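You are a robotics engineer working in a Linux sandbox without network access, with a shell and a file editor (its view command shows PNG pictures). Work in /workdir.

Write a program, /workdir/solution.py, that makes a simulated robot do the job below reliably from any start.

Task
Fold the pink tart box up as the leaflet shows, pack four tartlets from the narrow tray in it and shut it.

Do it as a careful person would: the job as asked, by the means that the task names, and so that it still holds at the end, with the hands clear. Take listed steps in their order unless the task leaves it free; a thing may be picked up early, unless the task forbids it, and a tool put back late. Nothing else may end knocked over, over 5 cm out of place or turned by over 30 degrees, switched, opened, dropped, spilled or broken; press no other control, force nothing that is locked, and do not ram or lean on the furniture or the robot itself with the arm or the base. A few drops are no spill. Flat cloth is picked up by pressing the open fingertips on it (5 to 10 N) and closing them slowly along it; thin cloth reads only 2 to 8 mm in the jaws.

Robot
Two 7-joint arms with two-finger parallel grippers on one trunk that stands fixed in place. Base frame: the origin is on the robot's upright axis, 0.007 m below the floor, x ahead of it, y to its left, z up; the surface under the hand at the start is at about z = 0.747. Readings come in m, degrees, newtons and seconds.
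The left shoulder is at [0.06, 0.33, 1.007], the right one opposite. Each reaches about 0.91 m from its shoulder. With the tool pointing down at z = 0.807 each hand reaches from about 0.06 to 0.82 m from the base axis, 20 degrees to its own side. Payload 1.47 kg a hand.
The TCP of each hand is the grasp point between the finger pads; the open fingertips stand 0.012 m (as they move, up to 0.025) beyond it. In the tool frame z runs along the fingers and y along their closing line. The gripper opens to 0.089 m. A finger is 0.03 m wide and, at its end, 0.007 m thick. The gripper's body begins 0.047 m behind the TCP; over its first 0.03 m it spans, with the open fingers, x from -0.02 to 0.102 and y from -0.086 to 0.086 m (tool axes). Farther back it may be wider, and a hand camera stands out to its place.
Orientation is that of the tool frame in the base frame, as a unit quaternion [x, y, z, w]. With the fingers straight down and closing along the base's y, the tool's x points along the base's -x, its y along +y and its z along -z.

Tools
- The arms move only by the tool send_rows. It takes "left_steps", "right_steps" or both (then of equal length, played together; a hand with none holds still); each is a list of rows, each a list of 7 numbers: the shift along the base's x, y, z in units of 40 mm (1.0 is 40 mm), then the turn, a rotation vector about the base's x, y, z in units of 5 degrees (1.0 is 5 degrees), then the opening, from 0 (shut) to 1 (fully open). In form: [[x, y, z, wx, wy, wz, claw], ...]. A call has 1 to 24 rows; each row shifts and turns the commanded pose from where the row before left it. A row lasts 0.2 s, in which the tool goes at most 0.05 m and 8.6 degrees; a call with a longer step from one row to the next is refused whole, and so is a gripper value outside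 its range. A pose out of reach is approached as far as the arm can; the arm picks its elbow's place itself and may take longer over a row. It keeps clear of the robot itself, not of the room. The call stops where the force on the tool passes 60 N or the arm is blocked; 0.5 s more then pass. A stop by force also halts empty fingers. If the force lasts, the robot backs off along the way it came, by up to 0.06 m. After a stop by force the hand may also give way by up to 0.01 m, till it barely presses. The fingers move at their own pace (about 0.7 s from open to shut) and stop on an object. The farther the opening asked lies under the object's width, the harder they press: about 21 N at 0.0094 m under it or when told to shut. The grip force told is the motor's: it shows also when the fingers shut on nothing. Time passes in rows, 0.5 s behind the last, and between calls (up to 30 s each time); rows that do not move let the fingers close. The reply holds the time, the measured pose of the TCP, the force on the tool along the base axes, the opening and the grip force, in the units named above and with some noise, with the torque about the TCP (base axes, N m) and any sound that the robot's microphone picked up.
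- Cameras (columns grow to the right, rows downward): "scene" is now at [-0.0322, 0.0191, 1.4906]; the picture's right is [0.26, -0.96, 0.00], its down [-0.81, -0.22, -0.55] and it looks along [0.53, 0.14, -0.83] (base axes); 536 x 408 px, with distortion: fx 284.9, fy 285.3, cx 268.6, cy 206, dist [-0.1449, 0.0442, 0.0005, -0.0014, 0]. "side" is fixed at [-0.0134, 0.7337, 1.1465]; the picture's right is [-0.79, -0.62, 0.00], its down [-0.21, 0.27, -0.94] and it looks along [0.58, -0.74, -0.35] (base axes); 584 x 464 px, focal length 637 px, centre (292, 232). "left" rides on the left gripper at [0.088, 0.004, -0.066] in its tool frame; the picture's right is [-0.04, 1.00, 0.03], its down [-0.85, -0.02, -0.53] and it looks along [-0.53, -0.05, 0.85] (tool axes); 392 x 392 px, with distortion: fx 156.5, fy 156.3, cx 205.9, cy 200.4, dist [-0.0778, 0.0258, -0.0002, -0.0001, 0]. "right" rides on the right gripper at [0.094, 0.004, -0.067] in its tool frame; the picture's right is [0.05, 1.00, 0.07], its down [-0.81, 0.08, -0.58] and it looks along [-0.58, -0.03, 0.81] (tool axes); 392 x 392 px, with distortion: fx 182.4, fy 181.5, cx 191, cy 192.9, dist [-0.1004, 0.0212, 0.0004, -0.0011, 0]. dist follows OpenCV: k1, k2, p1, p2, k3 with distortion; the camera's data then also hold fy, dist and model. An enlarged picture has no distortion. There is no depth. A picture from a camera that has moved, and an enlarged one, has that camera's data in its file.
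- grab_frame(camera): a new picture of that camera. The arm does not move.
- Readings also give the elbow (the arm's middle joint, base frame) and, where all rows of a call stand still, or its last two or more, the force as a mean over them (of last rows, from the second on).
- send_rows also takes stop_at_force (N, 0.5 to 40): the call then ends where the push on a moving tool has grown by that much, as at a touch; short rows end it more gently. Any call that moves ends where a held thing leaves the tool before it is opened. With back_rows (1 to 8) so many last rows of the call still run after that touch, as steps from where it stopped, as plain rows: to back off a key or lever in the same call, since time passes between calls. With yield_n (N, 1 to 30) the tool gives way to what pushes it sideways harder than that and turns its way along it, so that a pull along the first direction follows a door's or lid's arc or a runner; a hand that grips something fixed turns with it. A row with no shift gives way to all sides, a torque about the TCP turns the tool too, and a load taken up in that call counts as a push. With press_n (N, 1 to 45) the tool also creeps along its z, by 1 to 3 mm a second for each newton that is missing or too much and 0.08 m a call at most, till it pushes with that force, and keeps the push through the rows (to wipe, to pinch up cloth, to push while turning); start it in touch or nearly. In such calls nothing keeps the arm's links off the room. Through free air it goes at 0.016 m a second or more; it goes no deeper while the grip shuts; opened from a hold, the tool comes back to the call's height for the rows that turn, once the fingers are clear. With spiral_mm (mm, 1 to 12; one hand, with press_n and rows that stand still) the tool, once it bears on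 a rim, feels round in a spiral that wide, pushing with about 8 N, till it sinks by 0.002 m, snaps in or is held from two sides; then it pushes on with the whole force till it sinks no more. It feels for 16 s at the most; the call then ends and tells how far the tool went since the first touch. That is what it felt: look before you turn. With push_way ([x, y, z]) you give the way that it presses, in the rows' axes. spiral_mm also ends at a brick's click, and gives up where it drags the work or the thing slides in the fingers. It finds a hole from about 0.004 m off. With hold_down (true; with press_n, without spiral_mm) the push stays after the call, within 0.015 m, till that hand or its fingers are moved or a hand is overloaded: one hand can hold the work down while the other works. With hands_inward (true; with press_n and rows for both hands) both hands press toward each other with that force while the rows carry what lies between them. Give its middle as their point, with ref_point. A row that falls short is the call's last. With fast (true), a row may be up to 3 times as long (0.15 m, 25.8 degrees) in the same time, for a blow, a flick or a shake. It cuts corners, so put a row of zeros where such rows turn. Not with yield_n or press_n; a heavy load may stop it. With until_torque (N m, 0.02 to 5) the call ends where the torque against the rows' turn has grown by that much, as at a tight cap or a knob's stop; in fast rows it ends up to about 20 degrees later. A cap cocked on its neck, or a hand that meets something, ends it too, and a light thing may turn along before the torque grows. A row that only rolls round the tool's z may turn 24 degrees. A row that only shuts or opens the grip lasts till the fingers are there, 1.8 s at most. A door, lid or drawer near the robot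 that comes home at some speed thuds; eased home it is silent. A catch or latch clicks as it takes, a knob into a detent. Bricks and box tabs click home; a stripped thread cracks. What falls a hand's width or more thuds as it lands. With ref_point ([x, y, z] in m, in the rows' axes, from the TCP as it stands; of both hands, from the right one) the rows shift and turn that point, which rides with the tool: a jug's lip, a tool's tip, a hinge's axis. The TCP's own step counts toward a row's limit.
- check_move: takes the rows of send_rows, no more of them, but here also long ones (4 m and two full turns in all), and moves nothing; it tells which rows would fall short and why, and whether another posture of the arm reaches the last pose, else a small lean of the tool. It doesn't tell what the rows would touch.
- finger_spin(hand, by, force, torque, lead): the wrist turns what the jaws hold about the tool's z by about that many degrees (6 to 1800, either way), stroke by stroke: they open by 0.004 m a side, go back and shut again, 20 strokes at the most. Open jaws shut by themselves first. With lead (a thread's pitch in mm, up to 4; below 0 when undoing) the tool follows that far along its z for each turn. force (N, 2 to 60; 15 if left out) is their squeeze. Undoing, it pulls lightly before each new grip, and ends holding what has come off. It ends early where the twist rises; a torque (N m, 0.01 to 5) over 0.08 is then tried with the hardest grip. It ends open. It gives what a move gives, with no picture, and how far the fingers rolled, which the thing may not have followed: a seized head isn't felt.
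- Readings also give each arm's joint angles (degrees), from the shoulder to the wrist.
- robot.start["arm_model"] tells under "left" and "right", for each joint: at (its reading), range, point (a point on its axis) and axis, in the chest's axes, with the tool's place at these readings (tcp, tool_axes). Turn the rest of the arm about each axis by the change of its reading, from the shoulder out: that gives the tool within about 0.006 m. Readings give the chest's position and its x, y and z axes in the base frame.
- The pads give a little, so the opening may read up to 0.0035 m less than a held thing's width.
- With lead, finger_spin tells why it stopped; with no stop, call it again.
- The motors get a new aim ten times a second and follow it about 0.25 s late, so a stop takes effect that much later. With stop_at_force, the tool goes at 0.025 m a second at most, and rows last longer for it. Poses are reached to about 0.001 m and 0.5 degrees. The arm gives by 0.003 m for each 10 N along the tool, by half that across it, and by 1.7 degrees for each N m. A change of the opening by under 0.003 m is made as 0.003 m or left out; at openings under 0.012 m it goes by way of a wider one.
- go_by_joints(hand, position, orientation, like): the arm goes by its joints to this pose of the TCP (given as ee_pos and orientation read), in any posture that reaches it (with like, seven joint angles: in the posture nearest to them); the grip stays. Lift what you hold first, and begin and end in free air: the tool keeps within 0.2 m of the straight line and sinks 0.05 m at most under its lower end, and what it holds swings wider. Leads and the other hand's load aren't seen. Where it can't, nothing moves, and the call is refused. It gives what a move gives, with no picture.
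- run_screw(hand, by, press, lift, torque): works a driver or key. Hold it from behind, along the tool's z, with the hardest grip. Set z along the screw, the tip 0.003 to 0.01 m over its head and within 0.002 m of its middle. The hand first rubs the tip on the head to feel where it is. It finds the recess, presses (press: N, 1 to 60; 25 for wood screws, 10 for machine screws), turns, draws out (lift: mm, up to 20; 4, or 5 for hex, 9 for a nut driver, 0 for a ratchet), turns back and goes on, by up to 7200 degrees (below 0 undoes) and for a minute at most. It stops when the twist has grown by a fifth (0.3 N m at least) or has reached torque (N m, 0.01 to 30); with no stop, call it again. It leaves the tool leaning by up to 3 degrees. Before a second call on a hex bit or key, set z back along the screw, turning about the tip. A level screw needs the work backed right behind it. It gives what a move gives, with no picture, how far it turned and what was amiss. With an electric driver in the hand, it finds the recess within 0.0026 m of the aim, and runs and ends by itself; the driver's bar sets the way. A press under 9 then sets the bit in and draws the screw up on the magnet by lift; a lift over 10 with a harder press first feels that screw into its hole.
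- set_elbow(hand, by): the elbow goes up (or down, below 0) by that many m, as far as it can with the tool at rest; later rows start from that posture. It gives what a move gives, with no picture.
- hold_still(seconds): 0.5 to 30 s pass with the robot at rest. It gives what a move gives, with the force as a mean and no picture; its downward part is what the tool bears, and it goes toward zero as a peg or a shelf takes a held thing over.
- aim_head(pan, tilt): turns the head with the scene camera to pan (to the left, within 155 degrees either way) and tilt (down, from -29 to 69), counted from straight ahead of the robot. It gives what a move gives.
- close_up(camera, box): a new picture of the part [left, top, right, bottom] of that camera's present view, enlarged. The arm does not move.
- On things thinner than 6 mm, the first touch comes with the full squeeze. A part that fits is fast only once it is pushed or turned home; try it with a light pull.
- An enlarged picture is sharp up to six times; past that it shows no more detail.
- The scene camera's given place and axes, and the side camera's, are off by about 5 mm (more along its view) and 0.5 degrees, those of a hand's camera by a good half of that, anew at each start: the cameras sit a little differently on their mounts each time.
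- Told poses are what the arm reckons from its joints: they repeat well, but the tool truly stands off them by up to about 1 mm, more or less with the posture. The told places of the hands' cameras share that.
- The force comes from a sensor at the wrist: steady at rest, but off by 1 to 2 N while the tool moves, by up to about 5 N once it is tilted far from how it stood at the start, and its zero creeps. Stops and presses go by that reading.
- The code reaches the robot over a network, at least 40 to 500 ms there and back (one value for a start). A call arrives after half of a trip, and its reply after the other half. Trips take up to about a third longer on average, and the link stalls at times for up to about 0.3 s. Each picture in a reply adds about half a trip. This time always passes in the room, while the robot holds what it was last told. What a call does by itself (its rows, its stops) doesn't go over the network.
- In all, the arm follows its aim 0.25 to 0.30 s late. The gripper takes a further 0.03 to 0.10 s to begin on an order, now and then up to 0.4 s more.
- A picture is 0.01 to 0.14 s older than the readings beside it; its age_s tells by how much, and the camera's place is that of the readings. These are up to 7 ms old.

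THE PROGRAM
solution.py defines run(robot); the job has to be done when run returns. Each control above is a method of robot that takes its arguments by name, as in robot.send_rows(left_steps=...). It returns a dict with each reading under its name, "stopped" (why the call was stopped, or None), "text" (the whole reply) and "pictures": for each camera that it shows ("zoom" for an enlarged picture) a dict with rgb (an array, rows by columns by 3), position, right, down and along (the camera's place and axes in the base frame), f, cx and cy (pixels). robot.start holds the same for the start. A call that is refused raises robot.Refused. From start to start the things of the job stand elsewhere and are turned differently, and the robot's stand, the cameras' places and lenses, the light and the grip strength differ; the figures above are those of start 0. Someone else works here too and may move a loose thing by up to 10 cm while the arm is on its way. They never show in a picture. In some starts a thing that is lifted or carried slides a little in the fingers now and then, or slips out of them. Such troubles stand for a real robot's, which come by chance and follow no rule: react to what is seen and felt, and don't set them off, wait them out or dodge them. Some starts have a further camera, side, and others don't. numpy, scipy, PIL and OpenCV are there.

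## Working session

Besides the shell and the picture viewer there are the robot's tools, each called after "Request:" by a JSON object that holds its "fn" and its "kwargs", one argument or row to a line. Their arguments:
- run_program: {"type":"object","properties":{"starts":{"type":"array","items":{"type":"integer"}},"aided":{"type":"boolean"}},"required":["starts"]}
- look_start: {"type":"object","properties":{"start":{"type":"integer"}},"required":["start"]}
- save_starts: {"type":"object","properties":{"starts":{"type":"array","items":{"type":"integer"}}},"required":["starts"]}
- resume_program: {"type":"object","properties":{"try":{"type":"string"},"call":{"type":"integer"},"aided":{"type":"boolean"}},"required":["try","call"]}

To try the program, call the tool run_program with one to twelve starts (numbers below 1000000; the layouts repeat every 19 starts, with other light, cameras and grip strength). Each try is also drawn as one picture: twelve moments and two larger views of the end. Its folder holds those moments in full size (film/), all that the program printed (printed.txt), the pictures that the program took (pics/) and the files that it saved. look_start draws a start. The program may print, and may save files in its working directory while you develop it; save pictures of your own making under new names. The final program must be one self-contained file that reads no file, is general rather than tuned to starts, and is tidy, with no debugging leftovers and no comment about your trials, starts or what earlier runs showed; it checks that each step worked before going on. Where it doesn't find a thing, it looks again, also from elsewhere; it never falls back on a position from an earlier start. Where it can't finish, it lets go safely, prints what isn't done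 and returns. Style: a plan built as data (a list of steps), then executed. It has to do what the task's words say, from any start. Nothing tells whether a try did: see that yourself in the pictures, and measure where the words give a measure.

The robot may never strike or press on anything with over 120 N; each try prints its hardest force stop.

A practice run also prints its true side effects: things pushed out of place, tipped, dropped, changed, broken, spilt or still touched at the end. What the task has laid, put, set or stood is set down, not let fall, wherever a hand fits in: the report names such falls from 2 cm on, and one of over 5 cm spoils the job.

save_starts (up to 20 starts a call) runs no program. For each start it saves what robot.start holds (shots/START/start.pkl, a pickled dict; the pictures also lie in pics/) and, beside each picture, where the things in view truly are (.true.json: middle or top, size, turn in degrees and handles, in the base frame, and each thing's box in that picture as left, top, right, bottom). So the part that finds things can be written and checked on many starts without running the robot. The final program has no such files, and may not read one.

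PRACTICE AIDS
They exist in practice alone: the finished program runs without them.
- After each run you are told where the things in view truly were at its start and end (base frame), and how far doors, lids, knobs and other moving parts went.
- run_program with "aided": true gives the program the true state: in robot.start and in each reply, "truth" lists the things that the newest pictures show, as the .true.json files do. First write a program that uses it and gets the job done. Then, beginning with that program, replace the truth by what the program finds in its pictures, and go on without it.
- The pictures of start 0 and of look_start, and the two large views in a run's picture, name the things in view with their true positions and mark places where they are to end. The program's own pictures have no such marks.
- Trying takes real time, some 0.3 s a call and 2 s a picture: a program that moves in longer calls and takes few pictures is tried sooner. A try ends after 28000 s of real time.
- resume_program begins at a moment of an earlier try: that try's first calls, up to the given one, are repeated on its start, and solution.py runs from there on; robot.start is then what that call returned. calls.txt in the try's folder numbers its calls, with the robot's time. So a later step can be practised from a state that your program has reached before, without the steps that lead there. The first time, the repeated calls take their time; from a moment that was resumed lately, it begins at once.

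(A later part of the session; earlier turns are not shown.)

```bash
cd /workdir && cat src/a_head.py src/b_box.py src/c_arm.py src/d_motion.py
```

```text
"""Fold the pink tart box, pack four tartlets in it and shut it.

Lengths are in mm, angles in degrees, forces in N; poses are 4 x 4 matrices.
"""
import re
from collections import namedtuple
from itertools import product

import cv2
import numpy as np
from scipy.spatial.transform import Rotation


class Trouble(Exception):
    """A step did not go as it should."""


class NoWay(Trouble):
    """The arms cannot get there."""


class Moved(Trouble):
    """A thing is no longer where the motion was planned for."""


class Slipped(Trouble):
    """What the fingers held or led has left them."""


# ---------------------------------------------------------------- geometry

def vec(*values):
    return np.array(values, float)


def unit(v):
    return np.asarray(v, float) / np.linalg.norm(v, axis=-1, keepdims=True)


def shift(x=0.0, y=0.0, z=0.0):
    pose = np.eye(4)
    pose[:3, 3] = x, y, z
    return pose


def turn(x=0.0, y=0.0, z=0.0):
    """The pose that turns by this rotation vector."""
    pose = np.eye(4)
    pose[:3, :3] = cv2.Rodrigues(np.radians(vec(x, y, z)))[0]
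    return pose


def place(pose, points):
    return np.asarray(points, float) @ pose[:3, :3].T + pose[:3, 3]


def between(a, b):
    """The shift and the rotation vector that lead from pose a to pose b."""
    turned = Rotation.from_matrix(b[..., :3, :3] @ np.swapaxes(a[..., :3, :3], -1, -2))
    return b[..., :3, 3] - a[..., :3, 3], turned.as_rotvec(degrees=True)


def sin(angle):
    return np.sin(np.radians(angle))


def cos(angle):
    return np.cos(np.radians(angle))


def heading(v):
    return np.degrees(np.arctan2(v[1], v[0]))


UP = vec(0, 0, 1)


# ---------------------------------------------------------------- the box

CARD = 1.6
HALF_X, HALF_Y, WALL, LID = 86.0, 89.5, 54.8, 171.2

# A panel's frame lies on its crease: x runs outward over the panel, y along the crease,
# z out of its inner face. The base has x toward the robot and y toward the lid.
Panel = namedtuple("Panel", "parent crease outline")


def _panel(parent, x, y, facing, outline, mirror=1):
    return Panel(parent, shift(x, y) @ turn(z=facing),
                 np.array([(u, mirror * v, 0.0) for u, v in outline[::mirror]]))


def _taper(length, root, end=None):
    end = end or root
    return [(0, -root), (length, -end), (length, end), (0, root)]


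_EAR = [(0, 2.3), (59.3, 2.3), (59.3, 42.5), (39.3, 52.8), (0, 52.8)]
_WING = [(0, 4.7), (9.5, 6.7), (19.5, 12.7), (29, 23.2), (38.5, 38.2), (47.5, 56.7),
         (47.5, 149.7), (0, 167.7)]
PANELS = {
    "base": _panel(None, 0, 0, 0, [(-HALF_X, -HALF_Y), (HALF_X, -HALF_Y),
                                   (HALF_X, HALF_Y), (-HALF_X, HALF_Y)]),
    "near side": _panel("base", HALF_X, 0, 0, _taper(54, 87.7)),
    "far side": _panel("base", -HALF_X, 0, 180, _taper(54, 87.7)),
    "near front ear": _panel("near side", 0, -87.7, -90, _EAR),
    "near back ear": _panel("near side", 0, 87.7, 90, _EAR, -1),
    "far front ear": _panel("far side", 0, 87.7, 90, _EAR, -1),
    "far back ear": _panel("far side", 0, -87.7, -90, _EAR),
    "front wall": _panel("base", 0, -HALF_Y, -90, _taper(WALL, 87)),
    "wall top": _panel("front wall", WALL, 0, 0, _taper(4.5, 84)),
    "inner wall": _panel("wall top", 4.5, 0, 0, _taper(52, 84, 81)),
    "back wall": _panel("base", 0, HALF_Y, 90, _taper(WALL, 86)),
    "lid": _panel("back wall", WALL, 0, 0, _taper(LID, 82.5)),
    "near wing": _panel("lid", 0, -82.5, -90, _WING),
    "far wing": _panel("lid", 0, 82.5, 90, _WING, -1),
    "flap": _panel("lid", LID, 0, 0, _taper(48, 78.5, 66.7)),
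}
CREASES = list(PANELS)[1:]


def length(panel):
    return PANELS[panel].outline[:, 0].max()


class Box:
    """Where the box lies (the middle of the base's card) and how far each crease is folded."""

    def __init__(self, middle, yaw):
        self.middle, self.yaw = np.array(middle, float), yaw
        self.angle = dict.fromkeys(PANELS, 0.0)

    def crease(self, panel):
        """The frame that the panel would have if it were not folded."""
        parent, crease, _ = PANELS[panel]
        if parent is None:
            return shift(*self.middle) @ turn(z=self.yaw)
        return self.frame(parent) @ crease

    def frame(self, panel="base"):
        return self.crease(panel) @ turn(y=-self.angle[panel])

    def frames(self):
        frames = {"base": self.frame()}
        for panel, (parent, crease, _) in list(PANELS.items())[1:]:
            frames[panel] = frames[parent] @ crease @ turn(y=-self.angle[panel])
        return np.array(list(frames.values()))

    def outline(self, panel):
        return place(self.frame(panel), PANELS[panel].outline)

    def folded(self, angles):
        """The same box with some creases at other angles."""
        box = Box(self.middle, self.yaw)
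        box.angle = {**self.angle, **angles}
        return box

    def changed(self, by):
        """The box after a change of its middle, its yaw and the angles of all creases."""
        box = self.folded({panel: self.angle[panel] + more for panel, more in zip(CREASES, by[4:])})
        box.middle, box.yaw = self.middle + by[:3], self.yaw + by[3]
        return box

    def distance(self, other):
        return np.linalg.norm(self.outline("base") - other.outline("base"), axis=1).max()

    def laid_open(self):
        return self.folded(dict.fromkeys(("front wall", "wall top", "back wall", "lid"), 0.0))

    def raised_points(self):
        """Points all over the card that stands up from the table."""
        points = []
        for panel in PANELS:
            corners = self.outline(panel)
            for a, b in zip(corners, np.roll(corners, 1, axis=0)):
                points.extend(np.linspace(a, b, int(np.linalg.norm(a - b) / 15) + 1, endpoint=False))
        points.extend(place(self.frame("lid"), list(product((30, 70, 110, 145), (-45, 0, 45), [0]))))
        points = np.array(points)
        return points[points[:, 2] > self.middle[2] + 8]


# ---------------------------------------------------------------- the arms

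OPEN = 88.7
PAD = 15.0      # half the width of a finger
THICK = 6.0     # a finger's thickness at its end

FAST, SLOW, SINK, CREEP = 45.0, 15.0, 11.0, 5.0     # mm per row
MOST_GIVE = 28.0    # an arm that stays much farther behind its aim counts as blocked
TABLE = 747.0   # roughly; it is measured before a hand goes down

# A waypoint: the tool's pose, the opening of the jaws and the pace that leads there. Once there,
# the hand may feel for a Push, may wait, must then bear at least the given load, and may pause
# while the other hand takes its turn. The sound, if any, is what the waypoint is meant to bring about.
Way = namedtuple("Way", "pose width pace push wait load pause sound", defaults=(FAST, None, 0.0, 0.0, False, None))

# The force to push with, how far it may be off, how far the hand may creep on to find it,
# and whether it also gives way sideways.
Push = namedtuple("Push", "force slack travel ease", defaults=(False,))

# Fingers down, closing along x.
DOWN = np.array([[0, 1, 0, 0], [1, 0, 0, 0], [0, 0, -1, 0], [0, 0, 0, 1]], float)


def tip(width):
    """How far the fingertips stand beyond the TCP."""
    return np.interp(width, [0, 20, 49, 70, OPEN], [24.8, 25.2, 23.2, 19.0, 12.0])


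def moved(way, by):
    return way._replace(pose=shift(*by) @ way.pose)


def flipped(ways):
    """The same waypoints with the hand's camera on the other side."""
    return [way._replace(pose=way.pose @ turn(z=180)) for way in ways]


def turns(ways):
    """The slices of the waypoints from one pause to the next."""
    ends = [index + 1 for index, way in enumerate(ways[:-1]) if way.pause]
    return [slice(begin, end) for begin, end in zip([0] + ends, ends + [len(ways)])]


def hand_at(way):
    balls = hand_balls(way.width)
    return np.column_stack([place(way.pose, balls[:, :3]), balls[:, 3]])


def hand_balls(width):
    """Balls (x, y, z, radius) that cover the hand; the last four cover the fingers."""
    knuckle, end = np.interp(width, [0, 45, OPEN], [34, 57, 68]), tip(width)
    balls = [(0, 0, z, 47) for z in (-262, -225, -185, -148)]
    balls += [(89, 0, -80, 27), (55, 0, -100, 20), (-38, 0, -99, 26), (0, 0, -68, 24)]
    for y, z, radius in ((20, -105, 37), (30, -68, 24), (knuckle, end - 60 - width / 11, 19),
                         (width / 2 + 10, end - 42, 16), (width / 2 + 4, end - 14, 14)):
        balls += [(0, y, z, radius), (0, -y, z, radius)]
    return np.array(balls, float)


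def gap(balls, others):
    """The least distance between two sets of balls."""
    a, b = balls[..., :3], others[..., :3]
    square = ((a * a).sum(-1)[..., :, None] + (b * b).sum(-1)[..., None, :]
              - 2 * a @ np.swapaxes(b, -1, -2))
    apart = np.sqrt(np.maximum(square, 0)) - balls[..., :, None, 3] - others[..., None, :, 3]
    return apart.min(axis=(-1, -2), initial=1e3)


class Arm:
    """Kinematics of one arm, for many postures at once."""

    def __init__(self, model, chest):
        self.zero = np.array(model["at"], float)
        self.points = 1000 * (np.array(model["point"]) + chest)
        self.axes = unit(model["axis"])
        self.cross = np.cross(np.eye(3), self.axes[:, None, :])
        self.tool = shift(*1000 * (np.array(model["tcp"]) + chest))
        self.tool[:3, :3] = Rotation.from_matrix(np.array(model["tool_axes"]).T).as_matrix()
        # Elbow and wrist stay short of folding onto the arm itself.
        self.low, self.high = np.array(model["range"], float).T
        self.low[[3, 5]] = 18, -70
        self.high[[3, 5]] = 168, 150

    def forward(self, joints):
        """The tool's pose, and a point on each joint's axis and its direction."""
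        link = np.tile(np.eye(4), (len(joints), 1, 1))
        points, axes = [], []
        for point, axis, cross, by in zip(self.points, self.axes, self.cross, (joints - self.zero).T):
            points.append(link[:, :3, :3] @ point + link[:, :3, 3])
            axes.append(link[:, :3, :3] @ axis)
            step = np.tile(np.eye(4), (len(joints), 1, 1))
            step[:, :3, :3] += sin(by)[:, None, None] * cross + (1 - cos(by))[:, None, None] * (cross @ cross)
            step[:, :3, 3] = point - step[:, :3, :3] @ point
            link = link @ step
        return link @ self.tool, np.stack(points, 1), np.stack(axes, 1)

    def solve(self, joints, goal, rounds):
        """Reach the goal with the least joint motion; gives the joints and how far they miss."""
        for left in range(rounds, -1, -1):
            tool, points, axes = self.forward(joints)
            by, about = between(tool, goal)
            miss = np.hstack([by / 200, np.radians(about)])
            size = np.linalg.norm(miss, axis=1, keepdims=True)
            if not left or size.max() < 1e-3:
                return joints, 200 * size[:, 0]
            rates = np.concatenate([np.cross(axes, tool[:, None, :3, 3] - points) / 200, axes], 2)
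            pull = np.linalg.solve(np.swapaxes(rates, 1, 2) @ rates + 1e-3 * np.eye(6),
                                   (miss / np.maximum(1, size / 0.25))[..., None])
            joints = joints + np.degrees(rates @ pull)[..., 0]

    def slack(self, joints):
        return np.minimum(joints - self.low, self.high - joints).min(axis=-1)

    def balls(self, joints, width):
        """Balls that cover the arm and its hand."""
        tool, points, axes = self.forward(joints)
        shoulder, upper, elbow, wrist = (points[:, i] for i in (1, 2, 3, 5))
        parts = [(shoulder - 160 * UP, 75), (shoulder, 90), ((shoulder + upper) / 2, 70),
                 (upper, 70), (elbow, 90), (wrist, 62)]
        forearm = axes[:, 4] * np.sign((self.points[3] - self.points[5]) @ self.axes[4])
        parts += [(wrist + back * forearm, 68) for back in (60, 130, 200, 265)]
        arm = np.stack([np.column_stack([at, np.full(len(at), radius)]) for at, radius in parts], 1)
        hand = np.tile(hand_balls(width), (len(joints), 1, 1))
        hand[..., :3] = hand[..., :3] @ np.swapaxes(tool[:, :3, :3], 1, 2) + tool[:, None, :3, 3]
        return np.concatenate([arm, hand], 1)


class Hand:
    """Moves one hand along waypoints."""

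    def __init__(self, rig, name):
        self.rig, self.name = rig, name
        self.side = 1 if name == "left" else -1
        self.arm = Arm(rig.reply["arm_model"][name], np.round(rig.reply["chest position"], 3))
        self.way = Way(self.pose, self.width)
        self.tare = self.force
        self.laden = False

    def reading(self, name):
        return np.array(self.rig.reply[f"{self.name}_{name}"], float)

    @property
    def pose(self):
        pose = shift(*1000 * self.reading("ee_pos"))
        pose[:3, :3] = Rotation.from_quat(self.reading("orientation")).as_matrix()
        return pose

    @property
    def width(self):
        return float(1000 * self.reading("gripper_width"))

    @property
    def joints(self):
        return self.reading("joint angles")

    @property
    def force(self):
        return self.reading("ft_force")

    @property
    def balls(self):
        return self.arm.balls(self.joints[None], self.width)[0]

    def command(self, control, **arguments):
        stopped = self.rig.call(control, **arguments)["stopped"]
        if stopped:
            for hand in self.rig.hands:
                hand.way = Way(hand.pose, hand.way.width)
            raise (Slipped if "left the tool" in stopped else Trouble)(f"the {self.name} hand {stopped}")

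    def go(self, ways):
        """Pass through the waypoints in straight lines."""
        track = [self.way]
        for way in ways:
            last = track[-1]
            by, about = between(last.pose, way.pose)
            count = int(np.ceil(max(np.linalg.norm(by) / way.pace, np.linalg.norm(about) / 7.5,
                                    abs(way.width - last.width) / 2 / way.pace, 1)))
            if way.pose[2, 3] < self.rig.table + 80:
                count = max(count, int(np.ceil(-by[2] / SINK)))
            for part in np.linspace(0, 1, count + 1)[1:]:
                pose = turn(*part * about) @ last.pose
                pose[:3, 3] = last.pose[:3, 3] + part * by
                track.append(Way(pose, last.width + part * (way.width - last.width)))
        track = track[1:]
        while track:
            chunk, track = track[:24], track[24:]
            rows = [[*(between(a.pose, b.pose) / vec([40], [5])).ravel(), np.clip(b.width / OPEN, 0, 1)]
                    for a, b in zip([self.way] + chunk, chunk)]
            self.way, kept = chunk[-1], self.rig.other(self).way
            try:
                self.command("send_rows", **{f"{self.name}_steps": np.array(rows).tolist()})
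            except Slipped as slip:
                # Fingers that were only pressed apart read as a grip, and as a slip afterwards.
                if self.laden:
                    raise
                track = chunk[int(re.search(r"row (\d+)|$", str(slip)).group(1) or len(chunk)) - 1:] + track
                self.rig.other(self).press_again(kept)
                return self.go(track)
            if np.linalg.norm((self.pose - self.way.pose)[:3, 3]) > 7 + 1.3 * np.linalg.norm(self.force):
                self.way = Way(self.pose, self.way.width)
                raise Trouble(f"the {self.name} hand did not get where it should")

    def press_again(self, way):
        """Build up, bit by bit, the push that a stop has let off."""
        by = (self.way.pose - way.pose)[:3, 3]
        for part in np.linspace(1, 0, int(np.linalg.norm(by) / 8) + 2)[1:]:
            self.go([moved(way, part * by)])

    def swing(self, pose, joints):
        """Go to a pose by the joints."""
        self.command("go_by_joints", hand=self.name, position=(pose[:3, 3] / 1000).tolist(),
                     orientation=Rotation.from_matrix(pose[:3, :3]).as_quat().tolist(),
                     like=joints.tolist())
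        self.way = Way(pose, self.way.width)

    def feel(self, push, sound):
        """Creep on, or back, until the fingers push as hard as asked."""
        along, begin = unit(push.force), self.pose[:3, 3]
        give, step = vec(0.65, 0.65, 0.4), np.zeros(3)
        for count in range(15):
            missing = push.force + self.force - self.tare
            lack = missing @ along
            sideways = (missing - lack * along) * (push.ease and count < 4)
            missing = lack * along * (abs(lack) > push.slack) + sideways * (np.linalg.norm(sideways) > 1.7)
            crept, behind = (self.pose[:3, 3] - begin) @ along, (self.way.pose - self.pose)[:3, 3] @ along
            if not missing.any() or crept > push.travel or behind > MOST_GIVE or sound in self.rig.heard:
                return
            give *= np.where(missing * step < 0, 0.5, 1)
            step = missing * give
            self.go([moved(self.way, step / max(1, np.linalg.norm(step) / 4))])

    def grip_gently(self):
        """Close the jaws step by step on something soft; gives the opening that holds it."""
        touched = False
        for width in np.arange(56, 33, -3.1):
            self.go([self.way._replace(width=width)] * 2)
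            if touched or self.reading("finger_force") > 1.8:
                return width
            touched = self.reading("finger_force") > 0.5
        raise Trouble(f"the {self.name} hand found nothing to grip")

    def perform(self, ways):
        """Do a stroke; what a push finds out about the place carries over to the rest of it."""
        found, batch = np.zeros(3), []
        for way in ways:
            if way.sound in self.rig.heard:
                continue
            way = moved(way, found)
            if way.push:
                # An arm that presses down strays outward; one that pushes outward sinks.
                outward = unit((way.pose[:3, 3] - self.arm.points[1]) * (1, 1, 0))
                way = moved(way, 0.2 * way.push.force[2] * outward + 0.12 * (way.push.force @ outward) * UP)
            batch.append(way)
            if way.push or way.wait:
                self.go(batch)
                batch = []
            if way.push:
                self.feel(way.push, way.sound)
                found += (self.way.pose - way.pose)[:3, 3]
            if way.wait:
                self.rig.call("hold_still", seconds=way.wait)
            if way.load or way.push: loaded(self, way)  #DEV
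            if np.linalg.norm(self.force - self.tare) < way.load:
                raise Slipped(f"the {self.name} hand does not feel the card")
        self.go(batch)


# Steps (back, outward, up) that may take a hand clear of its work, and places (ahead, outward, up) to wait in.
EXITS = [(0, 0, 0), (0, 0, 60), (0, 90, 40), (60, 0, 110), (60, 90, 110), (0, 180, 110), (60, 180, 220), (80, 280, 160)]
STANDS = [(330, 320, 290), (300, 420, 330), (430, 430, 380), (230, 330, 440), (150, 440, 400)]

# One way to do a stroke: the stroke, its waypoints, the first posture, and the arm along it.
Option = namedtuple("Option", "cost stroke ways joints balls")


def stay(width, *poses):
    """The stroke that consists of fixed poses."""
    return lambda: [Way(pose, width) for pose in poses]


def crowding(room):
    return np.where(room < 0, np.inf, np.maximum(0, 25 - room) / 5)


def cheapest(things, cost):
    """The things whose cost is finite, the cheapest first."""
    costs = np.array([cost(thing) for thing in things])
    return [things[i] for i in np.argsort(costs)[:np.isfinite(costs).sum()]]


class Rig:
    """The robot, with what it needs to keep its arms clear of the room and of each other."""

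    def __init__(self, robot):
        self.robot, self.reply = robot, robot.start
        self.left, self.right = self.hands = Hand(self, "left"), Hand(self, "right")
        self.table = TABLE
        self.wall = min(-510.0, (self.right.balls @ (0, 1, 0, -1)).min() - 12)      # free at least this far right
        self.things = self.card = np.zeros((0, 4))
        self.holder = None      # the hand that pins the box down
        self.heard = []

    def call(self, control, **arguments):
        self.reply = getattr(self.robot, control)(**arguments)
        self.heard += re.findall(r"\w+", " ".join(re.findall(r"heard:(.*)", self.reply["text"])))
        return self.reply

    def other(self, hand):
        return self.right if hand is self.left else self.left

    def room(self, balls):
        """How far the balls keep from the table, the things on it, the wall and the mast."""
        x, y, z, radius = np.moveaxis(balls[..., 2:, :], -1, 0)
        planes = np.minimum(np.minimum(z - self.table, y - self.wall), np.hypot(x + 60, y) - 90) - radius
        return np.minimum(planes.min(axis=-1), gap(balls[..., 2:, :], self.things))

    def options(self, hand, strokes):
        """The postures in which the hand can do one of these strokes, best first."""
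        if not strokes:
            return []
        ways = [stroke() for stroke in strokes]
        seeds = [hand.joints] + [(j1, -10, j3, 120, j5, 70, 0) for j1, j3, j5
                                 in product((-20, 30, 80), (-50, 0, 50), (-70, 0, 70))]
        index = np.repeat(np.arange(len(strokes)), len(seeds))
        poses = np.array([[way.pose for way in each] for each in ways])
        joints, _ = hand.arm.solve(np.tile(seeds, (len(strokes), 1)), poses[index, 0], 60)
        joints = first = (joints + 180) % 360 - 180
        cost = (1.5 * index / len(strokes) + np.abs(joints - hand.joints).max(axis=1) / 150
                + (joints[:, 2] / 70) ** 2 + (joints[:, 4] / 140) ** 2)
        # There is no room over the table to turn the forearm right over.
        worst, balls = np.where(np.abs(joints[:, 4]) > 135, np.inf, 0), []
        for step, way in enumerate(ways[0]):
            joints, miss = hand.arm.solve(joints, poses[index, step], 12)
            balls.append(hand.arm.balls(joints, way.width))
            strain = crowding(hand.arm.slack(joints) - 5) + crowding(self.room(balls[-1][:, :-4]))
            worst = np.maximum(worst, np.where(miss > 1, np.inf, strain))
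        cost, balls = cost + worst, np.stack(balls, 1)
        options = []
        for i in np.argsort(cost)[:np.isfinite(cost).sum()]:
            if not any(o.ways is ways[index[i]] and np.abs(o.joints - first[i]).max() < 25 for o in options):
                options.append(Option(cost[i], strokes[index[i]], ways[index[i]], first[i], balls[i]))
        return options

    def stands(self, hand):
        """Postures high over the hand's own side of the table, to wait in or to pass through."""
        spots = [shift(x, hand.side * y, self.table + z) for x, y, z in STANDS]
        return self.options(hand, [stay(hand.way.width, spot @ turn(z=yaw) @ DOWN)
                                   for spot in spots for yaw in (0, 180, 90, 270)])

    def route(self, hand, option, stands=()):
        """A free way to the start of a stroke: straight out, over by the joints, straight in.

        It is a list of poses with their postures, and may lead through one of the stands.
        """
        others = self.other(hand).balls

        def room(joints, width):
            balls = hand.arm.balls(joints, width)
            return np.column_stack([self.room(balls), gap(balls, self.card), gap(balls, others)])

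        def exits(joints, way):
            found = []
            for back, out, up in EXITS:
                by, track = vec(-back, hand.side * out, up), [joints[None]]
                for part in np.linspace(0, 1, 7)[1:]:
                    reached, miss = hand.arm.solve(track[-1], shift(*part * by) @ way.pose, 6)
                    track.append(reached)
                rooms = room(np.vstack(track), max(way.width, hand.way.width))
                if miss[0] < 1 and hand.arm.slack(reached)[0] > 3 and (rooms > np.minimum(10, rooms[0] - 3)).all():
                    found.append((shift(*by) @ way.pose, reached[0]))
            return found

        def free(before, after):
            track = np.linspace(before[1], after[1], int(np.abs(after[1] - before[1]).max() / 4) + 6)
            path = hand.arm.forward(track)[0][:, :3, 3]
            stray = np.linalg.norm(path - np.linspace(path[0], path[-1], len(path)), axis=1).max()
            if stray > 150 or path[[0, -1], 2].min() - path[:, 2].min() > 35:
                return False
            rooms = room(track, hand.way.width)
            return (rooms > np.clip(rooms[[0, -1]].min(axis=0) - 1, 3, 15)).all()

        if gap(option.balls[0], others) < 3:
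            return None
        outs, ins = exits(hand.joints, hand.way), exits(option.joints, option.ways[0])
        for i, k in sorted(np.ndindex(len(outs), len(ins)), key=sum):
            if free(outs[i], ins[k]):
                return [outs[i], ins[k]]
        for stand in stands:
            via = stand.ways[0].pose, stand.joints
            out, over = (next((end for end in ends if free(end, via)), None) for ends in (outs, ins))
            if out and over:
                return [out, via, over]
        return None

    def travel(self, hand, option, stands=()):
        """Bring the hand to the start of a stroke, if there is a free way."""
        route = self.route(hand, option, stands)
        if route is None:
            return False
        if not np.allclose(route[0][0], hand.way.pose):
            hand.go([Way(route[0][0], hand.way.width)])
        try:
            for pose, joints in route[1:]:
                hand.swing(pose, joints)
        except self.robot.Refused:
            return False
        first = option.ways[0]
        if not np.allclose(hand.way.pose, first.pose) or first.width != hand.way.width:
            hand.go([first])
        hand.tare = hand.force
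        return True

    def reach(self, hand, options):
        """Bring the hand to the start of the best stroke that it can do beside the other; gives that stroke."""
        others = self.other(hand).balls
        options = cheapest(options, lambda option: option.cost + crowding(gap(option.balls, others).min()))[:8]
        if options and self.travel(hand, options[0]):
            return options[0].stroke
        stands = options and self.stands(hand)
        return next((option.stroke for option in options if self.travel(hand, option, stands)), None)

    def park(self, hand, options=()):
        """Lift the hand out of the way, and well clear of these options of the other hand."""
        busy = np.vstack([self.other(hand).balls, *[option.balls[0] for option in options]])

        def cost(balls):
            return max(0, 110 - gap(balls, busy)) / 15

        if hand.pose[2, 3] < self.table + 270 or hand.side * hand.pose[1, 3] < 240 or cost(hand.balls) > 0:
            stands = cheapest(self.stands(hand), lambda stand: stand.cost + cost(stand.balls[0]))
            any(self.travel(hand, stand) for stand in stands[:30])
```

```bash
cd /workdir && cat src/f_strokes.py
```

```text
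# ---------------------------------------------------------------- strokes

ABOVE = 85.0    # fingertips at this height pass over the standing walls
BEND = 2.2      # mm per row; card that is bent faster resists enough to shift the box
SET = 4.0       # seconds that a crease needs to take a fold


def finger(frame, at, attitude, width, spot=(0, 0), **more):
    """The waypoint that puts a spot (tool x, y) of the fingers' end at a place in the frame."""
    return Way(frame @ shift(*at) @ attitude @ DOWN @ shift(-spot[0], -spot[1], -tip(width)), width, **more)


def arc(radius, angle, along=0.0):
    """A point on the outer face of a panel, in its crease's frame."""
    return vec(radius * cos(angle) + CARD / 2 * sin(angle), along, radius * sin(angle) - CARD / 2 * cos(angle))


def pin(box, lean, x, y, width=OPEN, yaw=0.0, force=36.0):
    """Press the base or the lid onto the table with spread fingers, leaning across their closing line."""
    def way(z, **more):
        return finger(box.frame(), (x, y, z), turn(z=yaw) @ turn(x=-lean), width, (PAD * np.sign(lean), 0), **more)

    push = Push(-force * UP, 1.5 + force / 12, 8, ease=True)
    return [way(ABOVE), way(2), way(CARD / 2 - 0.47 * force, push=push, load=force / 2, pause=True)]


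def drag(box, by, lean):
    """Slide the box a little way under the fingertips."""
    above, touch, press = pin(box, lean, 0, 0, force=8)
    return [above, touch, press, Way(shift(*by) @ press.pose, OPEN, CREEP), moved(above, by)]


def let_go(way, width=40.0):
    """Open the jaws and draw the fingers back."""
    free = Way(way.pose, width)
    return [free, free, Way(way.pose @ shift(z=-65), width)]


def tow(box, lean, panel, goal):
    """Pinch a standing side and slide the box by it to where the goal lies."""
    angle = box.angle[panel]

    def way(part, radius, width, lift=0.0, **more):
        there = Box(box.middle + part * (goal.middle - box.middle), box.yaw + part * (goal.yaw - box.yaw))
        return finger(there.crease(panel), (radius * cos(angle), 0, radius * sin(angle) + lift),
                      turn(y=90 - angle) @ turn(x=lean), width, **more)

    ways = [way(0, ABOVE, 50), way(0, 30, 50), way(0, 30, 0, pace=CREEP)]
    ways += [way(part, 30, 0, 3, pace=SLOW) for part in np.linspace(0, 1, 9)]
    ways.append(way(1, 30, 0, wait=0.5))
    return ways + let_go(ways[-1])


def pad_corner(frame, at, toward, width, yaw=9.0, tilt=7.0, **more):
    """The waypoint that leads with one corner of the outer finger's pad."""
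    attitude = turn(x=-13 * toward) @ turn(z=yaw * toward) @ turn(y=tilt)
    return finger(frame, at, attitude, width, (PAD * toward, width / 2), **more)


def peel(box, panel, along, toward, force):
    """Break the crease of a flat panel: a pad bears on its edge and leads it up by friction.

    The finger first feels the height of the card. Each lift then leaves the edge a little
    higher, so that the pad gets a deeper hold for the next.
    """
    frame = box.laid_open().crease(panel)
    shared = 12 * (PANELS[panel].parent == "wall top")      # what the crease next to it takes up

    def way(angle, out, up=0.0, pace=CREEP, **more):
        at = arc(length(panel) + out, angle, along) + up * UP
        return pad_corner(frame, at, toward, 57, 2, 5, pace=pace, **more)

    ways = [way(0, 6, ABOVE, FAST), way(0, -12, 10, FAST), way(0, -12, push=Push(-4 * UP, 0.8, 4)),
            way(0, -12, 5), way(0, 6, 5, SLOW)]
    for peak, wait, load in ((4.5, 0, 0), (20 + shared, SET / 2, 2.5), (45 + shared, SET / 2, 1.0)):
        ways += [way(0, 6, -1.6), way(0, 0, -1.6),
                 way(0, -7, -1.6, CREEP / 2, push=Push(-force * frame[:3, 0], 1.0, 25))]
        ways += [way(angle, -7, pace=CREEP / 2) for angle in np.linspace(0, peak, int(peak / 7) + 2)[1:]]
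        ways += [way(peak, -7, wait=wait, load=load), way(peak, 3, pace=CREEP / 2),
                 way(0, 6, length(panel) * sin(peak))]
    return ways + [way(0, 6, ABOVE, FAST)]


def scoop(frame, reach, along, toward, begin, until):
    """Get a pad under the edge of a panel that stands a little off the table, and raise it."""
    def way(angle, out, up=0.0, pace=BEND):
        at = arc(reach, angle, along) + vec(out, 0, up - np.interp(angle, (35, 75), (9, 17)))
        return pad_corner(frame, at, toward, np.interp(angle, (30, 70), (50, 22)), pace=pace)

    return [way(begin, 9, ABOVE, FAST), way(begin, 9, 0, FAST)] + [
        way(angle, np.interp(angle, (40, 70), (-3, 0))) for angle in np.linspace(begin, until, 9)]


def fold_up(box, panel, along, aside, toward, peak, wait):
    """Bend a peeled panel past the angle that it is to spring back to."""
    frame, reach, along = box.laid_open().crease(panel), length(panel), along + aside * toward

    def way(at, **more):
        return pad_corner(frame, at + (0, along, 0), toward, 22, **more)

    ways = scoop(frame, reach, along, toward, np.clip(box.angle[panel] - 20, 14, 60), 85)
    ways += [way(arc(reach - 15, angle), pace=BEND) for angle in np.linspace(95, peak, 6)]
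    ways[-1] = ways[-1]._replace(wait=wait, load=1.0)
    ways += [way(arc(reach - 13, angle)) for angle in np.linspace(peak, 80, 4)[1:]]
    return ways + [way(vec(10, 0, ABOVE))]


def swing_ear(box, panel, peak, lean, yaw):
    """Sweep an ear round its crease with the shut fingers."""
    x, y = (1 if "near" in panel else -1), (1 if "back" in panel else -1)

    def way(angle, height=12, **more):
        at = x * (HALF_X - 45 * sin(angle)), y * (87.7 + 45 * cos(angle)), height
        return finger(box.frame(), at, turn(x=-y * lean) @ turn(z=yaw), 0, **more)

    last = peak - 21
    ways = [way(-48, ABOVE)] + [way(angle) for angle in np.linspace(-48, last, 11)]
    ways[-1] = ways[-1]._replace(wait=SET)
    ways += [way(last - back) for back in (20, 40, 60)]
    return ways + [way(last - 60, ABOVE)]


def raise_wall(box, wall, span, reach, toward, course):
    """Stand up the panel at the wall's far end, pinch it, and lift the wall by it.

    The course lists the wall's angle, the slope of the pinched panel and how long to stay so.
    """
    frame = box.crease(wall)

    def way(angle, slope, width=0.0, **more):
        at = vec(span * cos(angle), 0, span * sin(angle)) + arc(reach - 22, slope)
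        return finger(frame, at, turn(y=90 - slope), width, (0, width / 2 + CARD / 2), **more)

    ways = scoop(frame @ shift(span), reach, PAD * toward, toward, 14, 80)
    ways += [way(0, 85, 22), way(0, 85, pace=CREEP / 2)]
    for before, (*after, wait) in zip([(0, 85)] + course, course):
        ways += [way(*state) for state in np.linspace(before[:2], after, 9)[1:]]
        ways[-1] = ways[-1]._replace(wait=wait)
    return ways + let_go(ways[-1])


def roll_over(box):
    """One fingertip holds the front wall upright, the other leads the inner wall over the ears.

    That one never slides outward on the card, for it would curl up.
    """
    frame = box.crease("front wall") @ shift(y=-45)

    def nudge(x, z, lean, width, pace=CREEP):
        return finger(frame, (x, 0, z), turn(y=lean), width, (0, width / 2), pace=pace)

    def lead(slope, height):
        outer = arc(height, 88)
        x, _, z = arc(WALL + 4, 88) + arc(np.interp(slope, (143, 238), (42, 39)), slope) - outer
        return nudge(outer[0], outer[2], heading((-x, z)), np.hypot(x, z), BEND)

    ways = [nudge(70, ABOVE, 30, 0, FAST), nudge(70, 36, 30, 0, FAST), nudge(35, 39, 48, 24), nudge(8, 46, 50, 32)]
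    ways += [lead(*state) for state in ((143, 46), (163, 43), (180, 40), (195, 36), (210, 30), (225, 25), (238, 21))]
    return ways + squeeze(frame)


def squeeze(frame):
    """Shut the jaws on the double wall and roll them, which lifts the tabs over the base.

    Shut jaws bring the tabs over their slots, but only eased ones let the other hand press them in.
    """
    def way(lean, apart, x, width=0.0, **more):
        pose = finger(frame, (x, 0, 17), turn(y=lean), apart, (0, apart / 2)).pose
        return Way(pose, width, CREEP / 2, **more)

    ways = [way(-10, 30, 7.5, 30), way(-10, 25, 7.5), way(-7, 20, 5.5), way(-4, 14, 3.5), way(-1, 9, 1.5),
            way(2, 7, 0.8), way(0, 7, 0.8, 13), way(0, 6, 0.8, 6.3, pause=True)]
    ways += [way(0, 6, 0.8, width, wait=0.5, sound="click") for width in (0, 7, 0, 7, 0, 7.5, 0, 7)]
    return ways + [way(0, 6, 0.8, 14, wait=SET, pause=True)] + let_go(ways[-1], 70)


def seat_tabs(box, lean, yaw):
    """Pin the base while the inner wall is led over, then press on the top of the double wall."""
    def way(y, z, **more):
        return finger(box.frame(), (64, y, z), turn(z=yaw) @ turn(x=-lean), 0, **more)

    top, push = 3 - HALF_Y, Push(-43 * UP, 3, 7, ease=True)
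    ways = pin(box, lean, 0, 35)
    return ways + [ways[0], way(0, ABOVE), way(top, ABOVE), way(top, WALL + 6),
                   way(top, WALL - 14, pace=CREEP, push=push, sound="click", pause=True), way(top, ABOVE)]


def lead_lid(box, lean):
    """Lead the lid over from behind and press it down, with the second finger behind the back wall."""
    frame = box.crease("back wall")

    def lift(wall, slope, lean, radius=150.0, width=0.0, off=0.0):
        at = arc(WALL, wall) + arc(radius, slope) + arc(off, slope - 90)
        return finger(frame, at, turn(y=lean), width, (0, -width / 2 - THICK), pace=SLOW)

    def lower(slope, off=0.0, pace=CREEP / 2, **more):
        behind = arc(36, 90) + vec(2 + off, 0, 0)
        x, _, z = arc(WALL, 90) + arc(68, slope) - behind
        width = np.hypot(x, z)
        return finger(frame, behind, turn(y=heading((-x, z))), width, (0, width / 2), pace=pace, **more)

    now = box.angle["back wall"], box.angle["back wall"] + box.angle["lid"]
    over = [moved(lift(*now, lean, 195, off=30), 40 * UP), lift(*now, lean, 195, off=30), lift(*now, lean, off=30)]
    over += [lift(*state) for state in np.linspace((*now, lean), (88, max(115, now[1]), 38), 5)]
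    over += [lift(89, max(138, now[1]), 38, 78, 80), lower(148, 4, CREEP), lower(157, 1, CREEP, pause=True)]
    free = lower(180, 7)
    return over + [lower(164), lower(171, pause=True),
                   lower(178), lower(183.5, wait=SET), moved(free, 3 * UP), moved(free, 70 * UP)]


def tuck_flap(box):
    """Keep the box from sliding while the lid comes over, then bend the flap in behind the front wall."""
    def way(y, z, lean=12.0, **more):
        return finger(box.frame(), (0, y, z), turn(x=lean) @ turn(z=180), 0, (-PAD, 0), **more)

    return [way(-110, ABOVE, 40), way(-105, 40, 40), way(-91.5, 40, 40, pace=CREEP, pause=True),
            way(-130, 45, 40), way(-130, 72), way(-100, 71, pace=CREEP), way(-88, 64, pace=CREEP),
            way(-75, 61, pace=CREEP, pause=True), way(-95, 63, pace=CREEP), way(-170, 150)]


def carry(box, tartlet, slot, grip, pitch):
    """The fingertips' way from over a tartlet to its slot in the box, kept low outside it.

    The jaws close along the heading grip at first, and across the slot's diagonal in the box.
    """
    goal = place(box.frame(), slot)
    twist = (box.yaw + heading(slot) - grip) % 180 - 90

    def way(at, height, part, pace=SLOW * 2):
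        attitude = turn(z=grip + part * twist) @ turn(x=pitch) @ shift(z=abs(pitch) / 8 - 8)
        return finger(shift(*at[:2], box.middle[2] + 19), (0, 0, height), attitude, 50, pace=pace)._replace(width=70)

    before = goal + unit(tartlet - goal) * min(190, np.linalg.norm(tartlet - goal))
    return [way(tartlet, 85, 0), way(tartlet, 35, 0), way(tartlet, 0, 0, CREEP), way(tartlet, 28, 0, CREEP * 2),
            way(before, 62, 0.5), way(goal, 62, 1), way(goal, 8, 1), way(goal, -2.5, 1, CREEP / 2), way(goal, 85, 1)]
```

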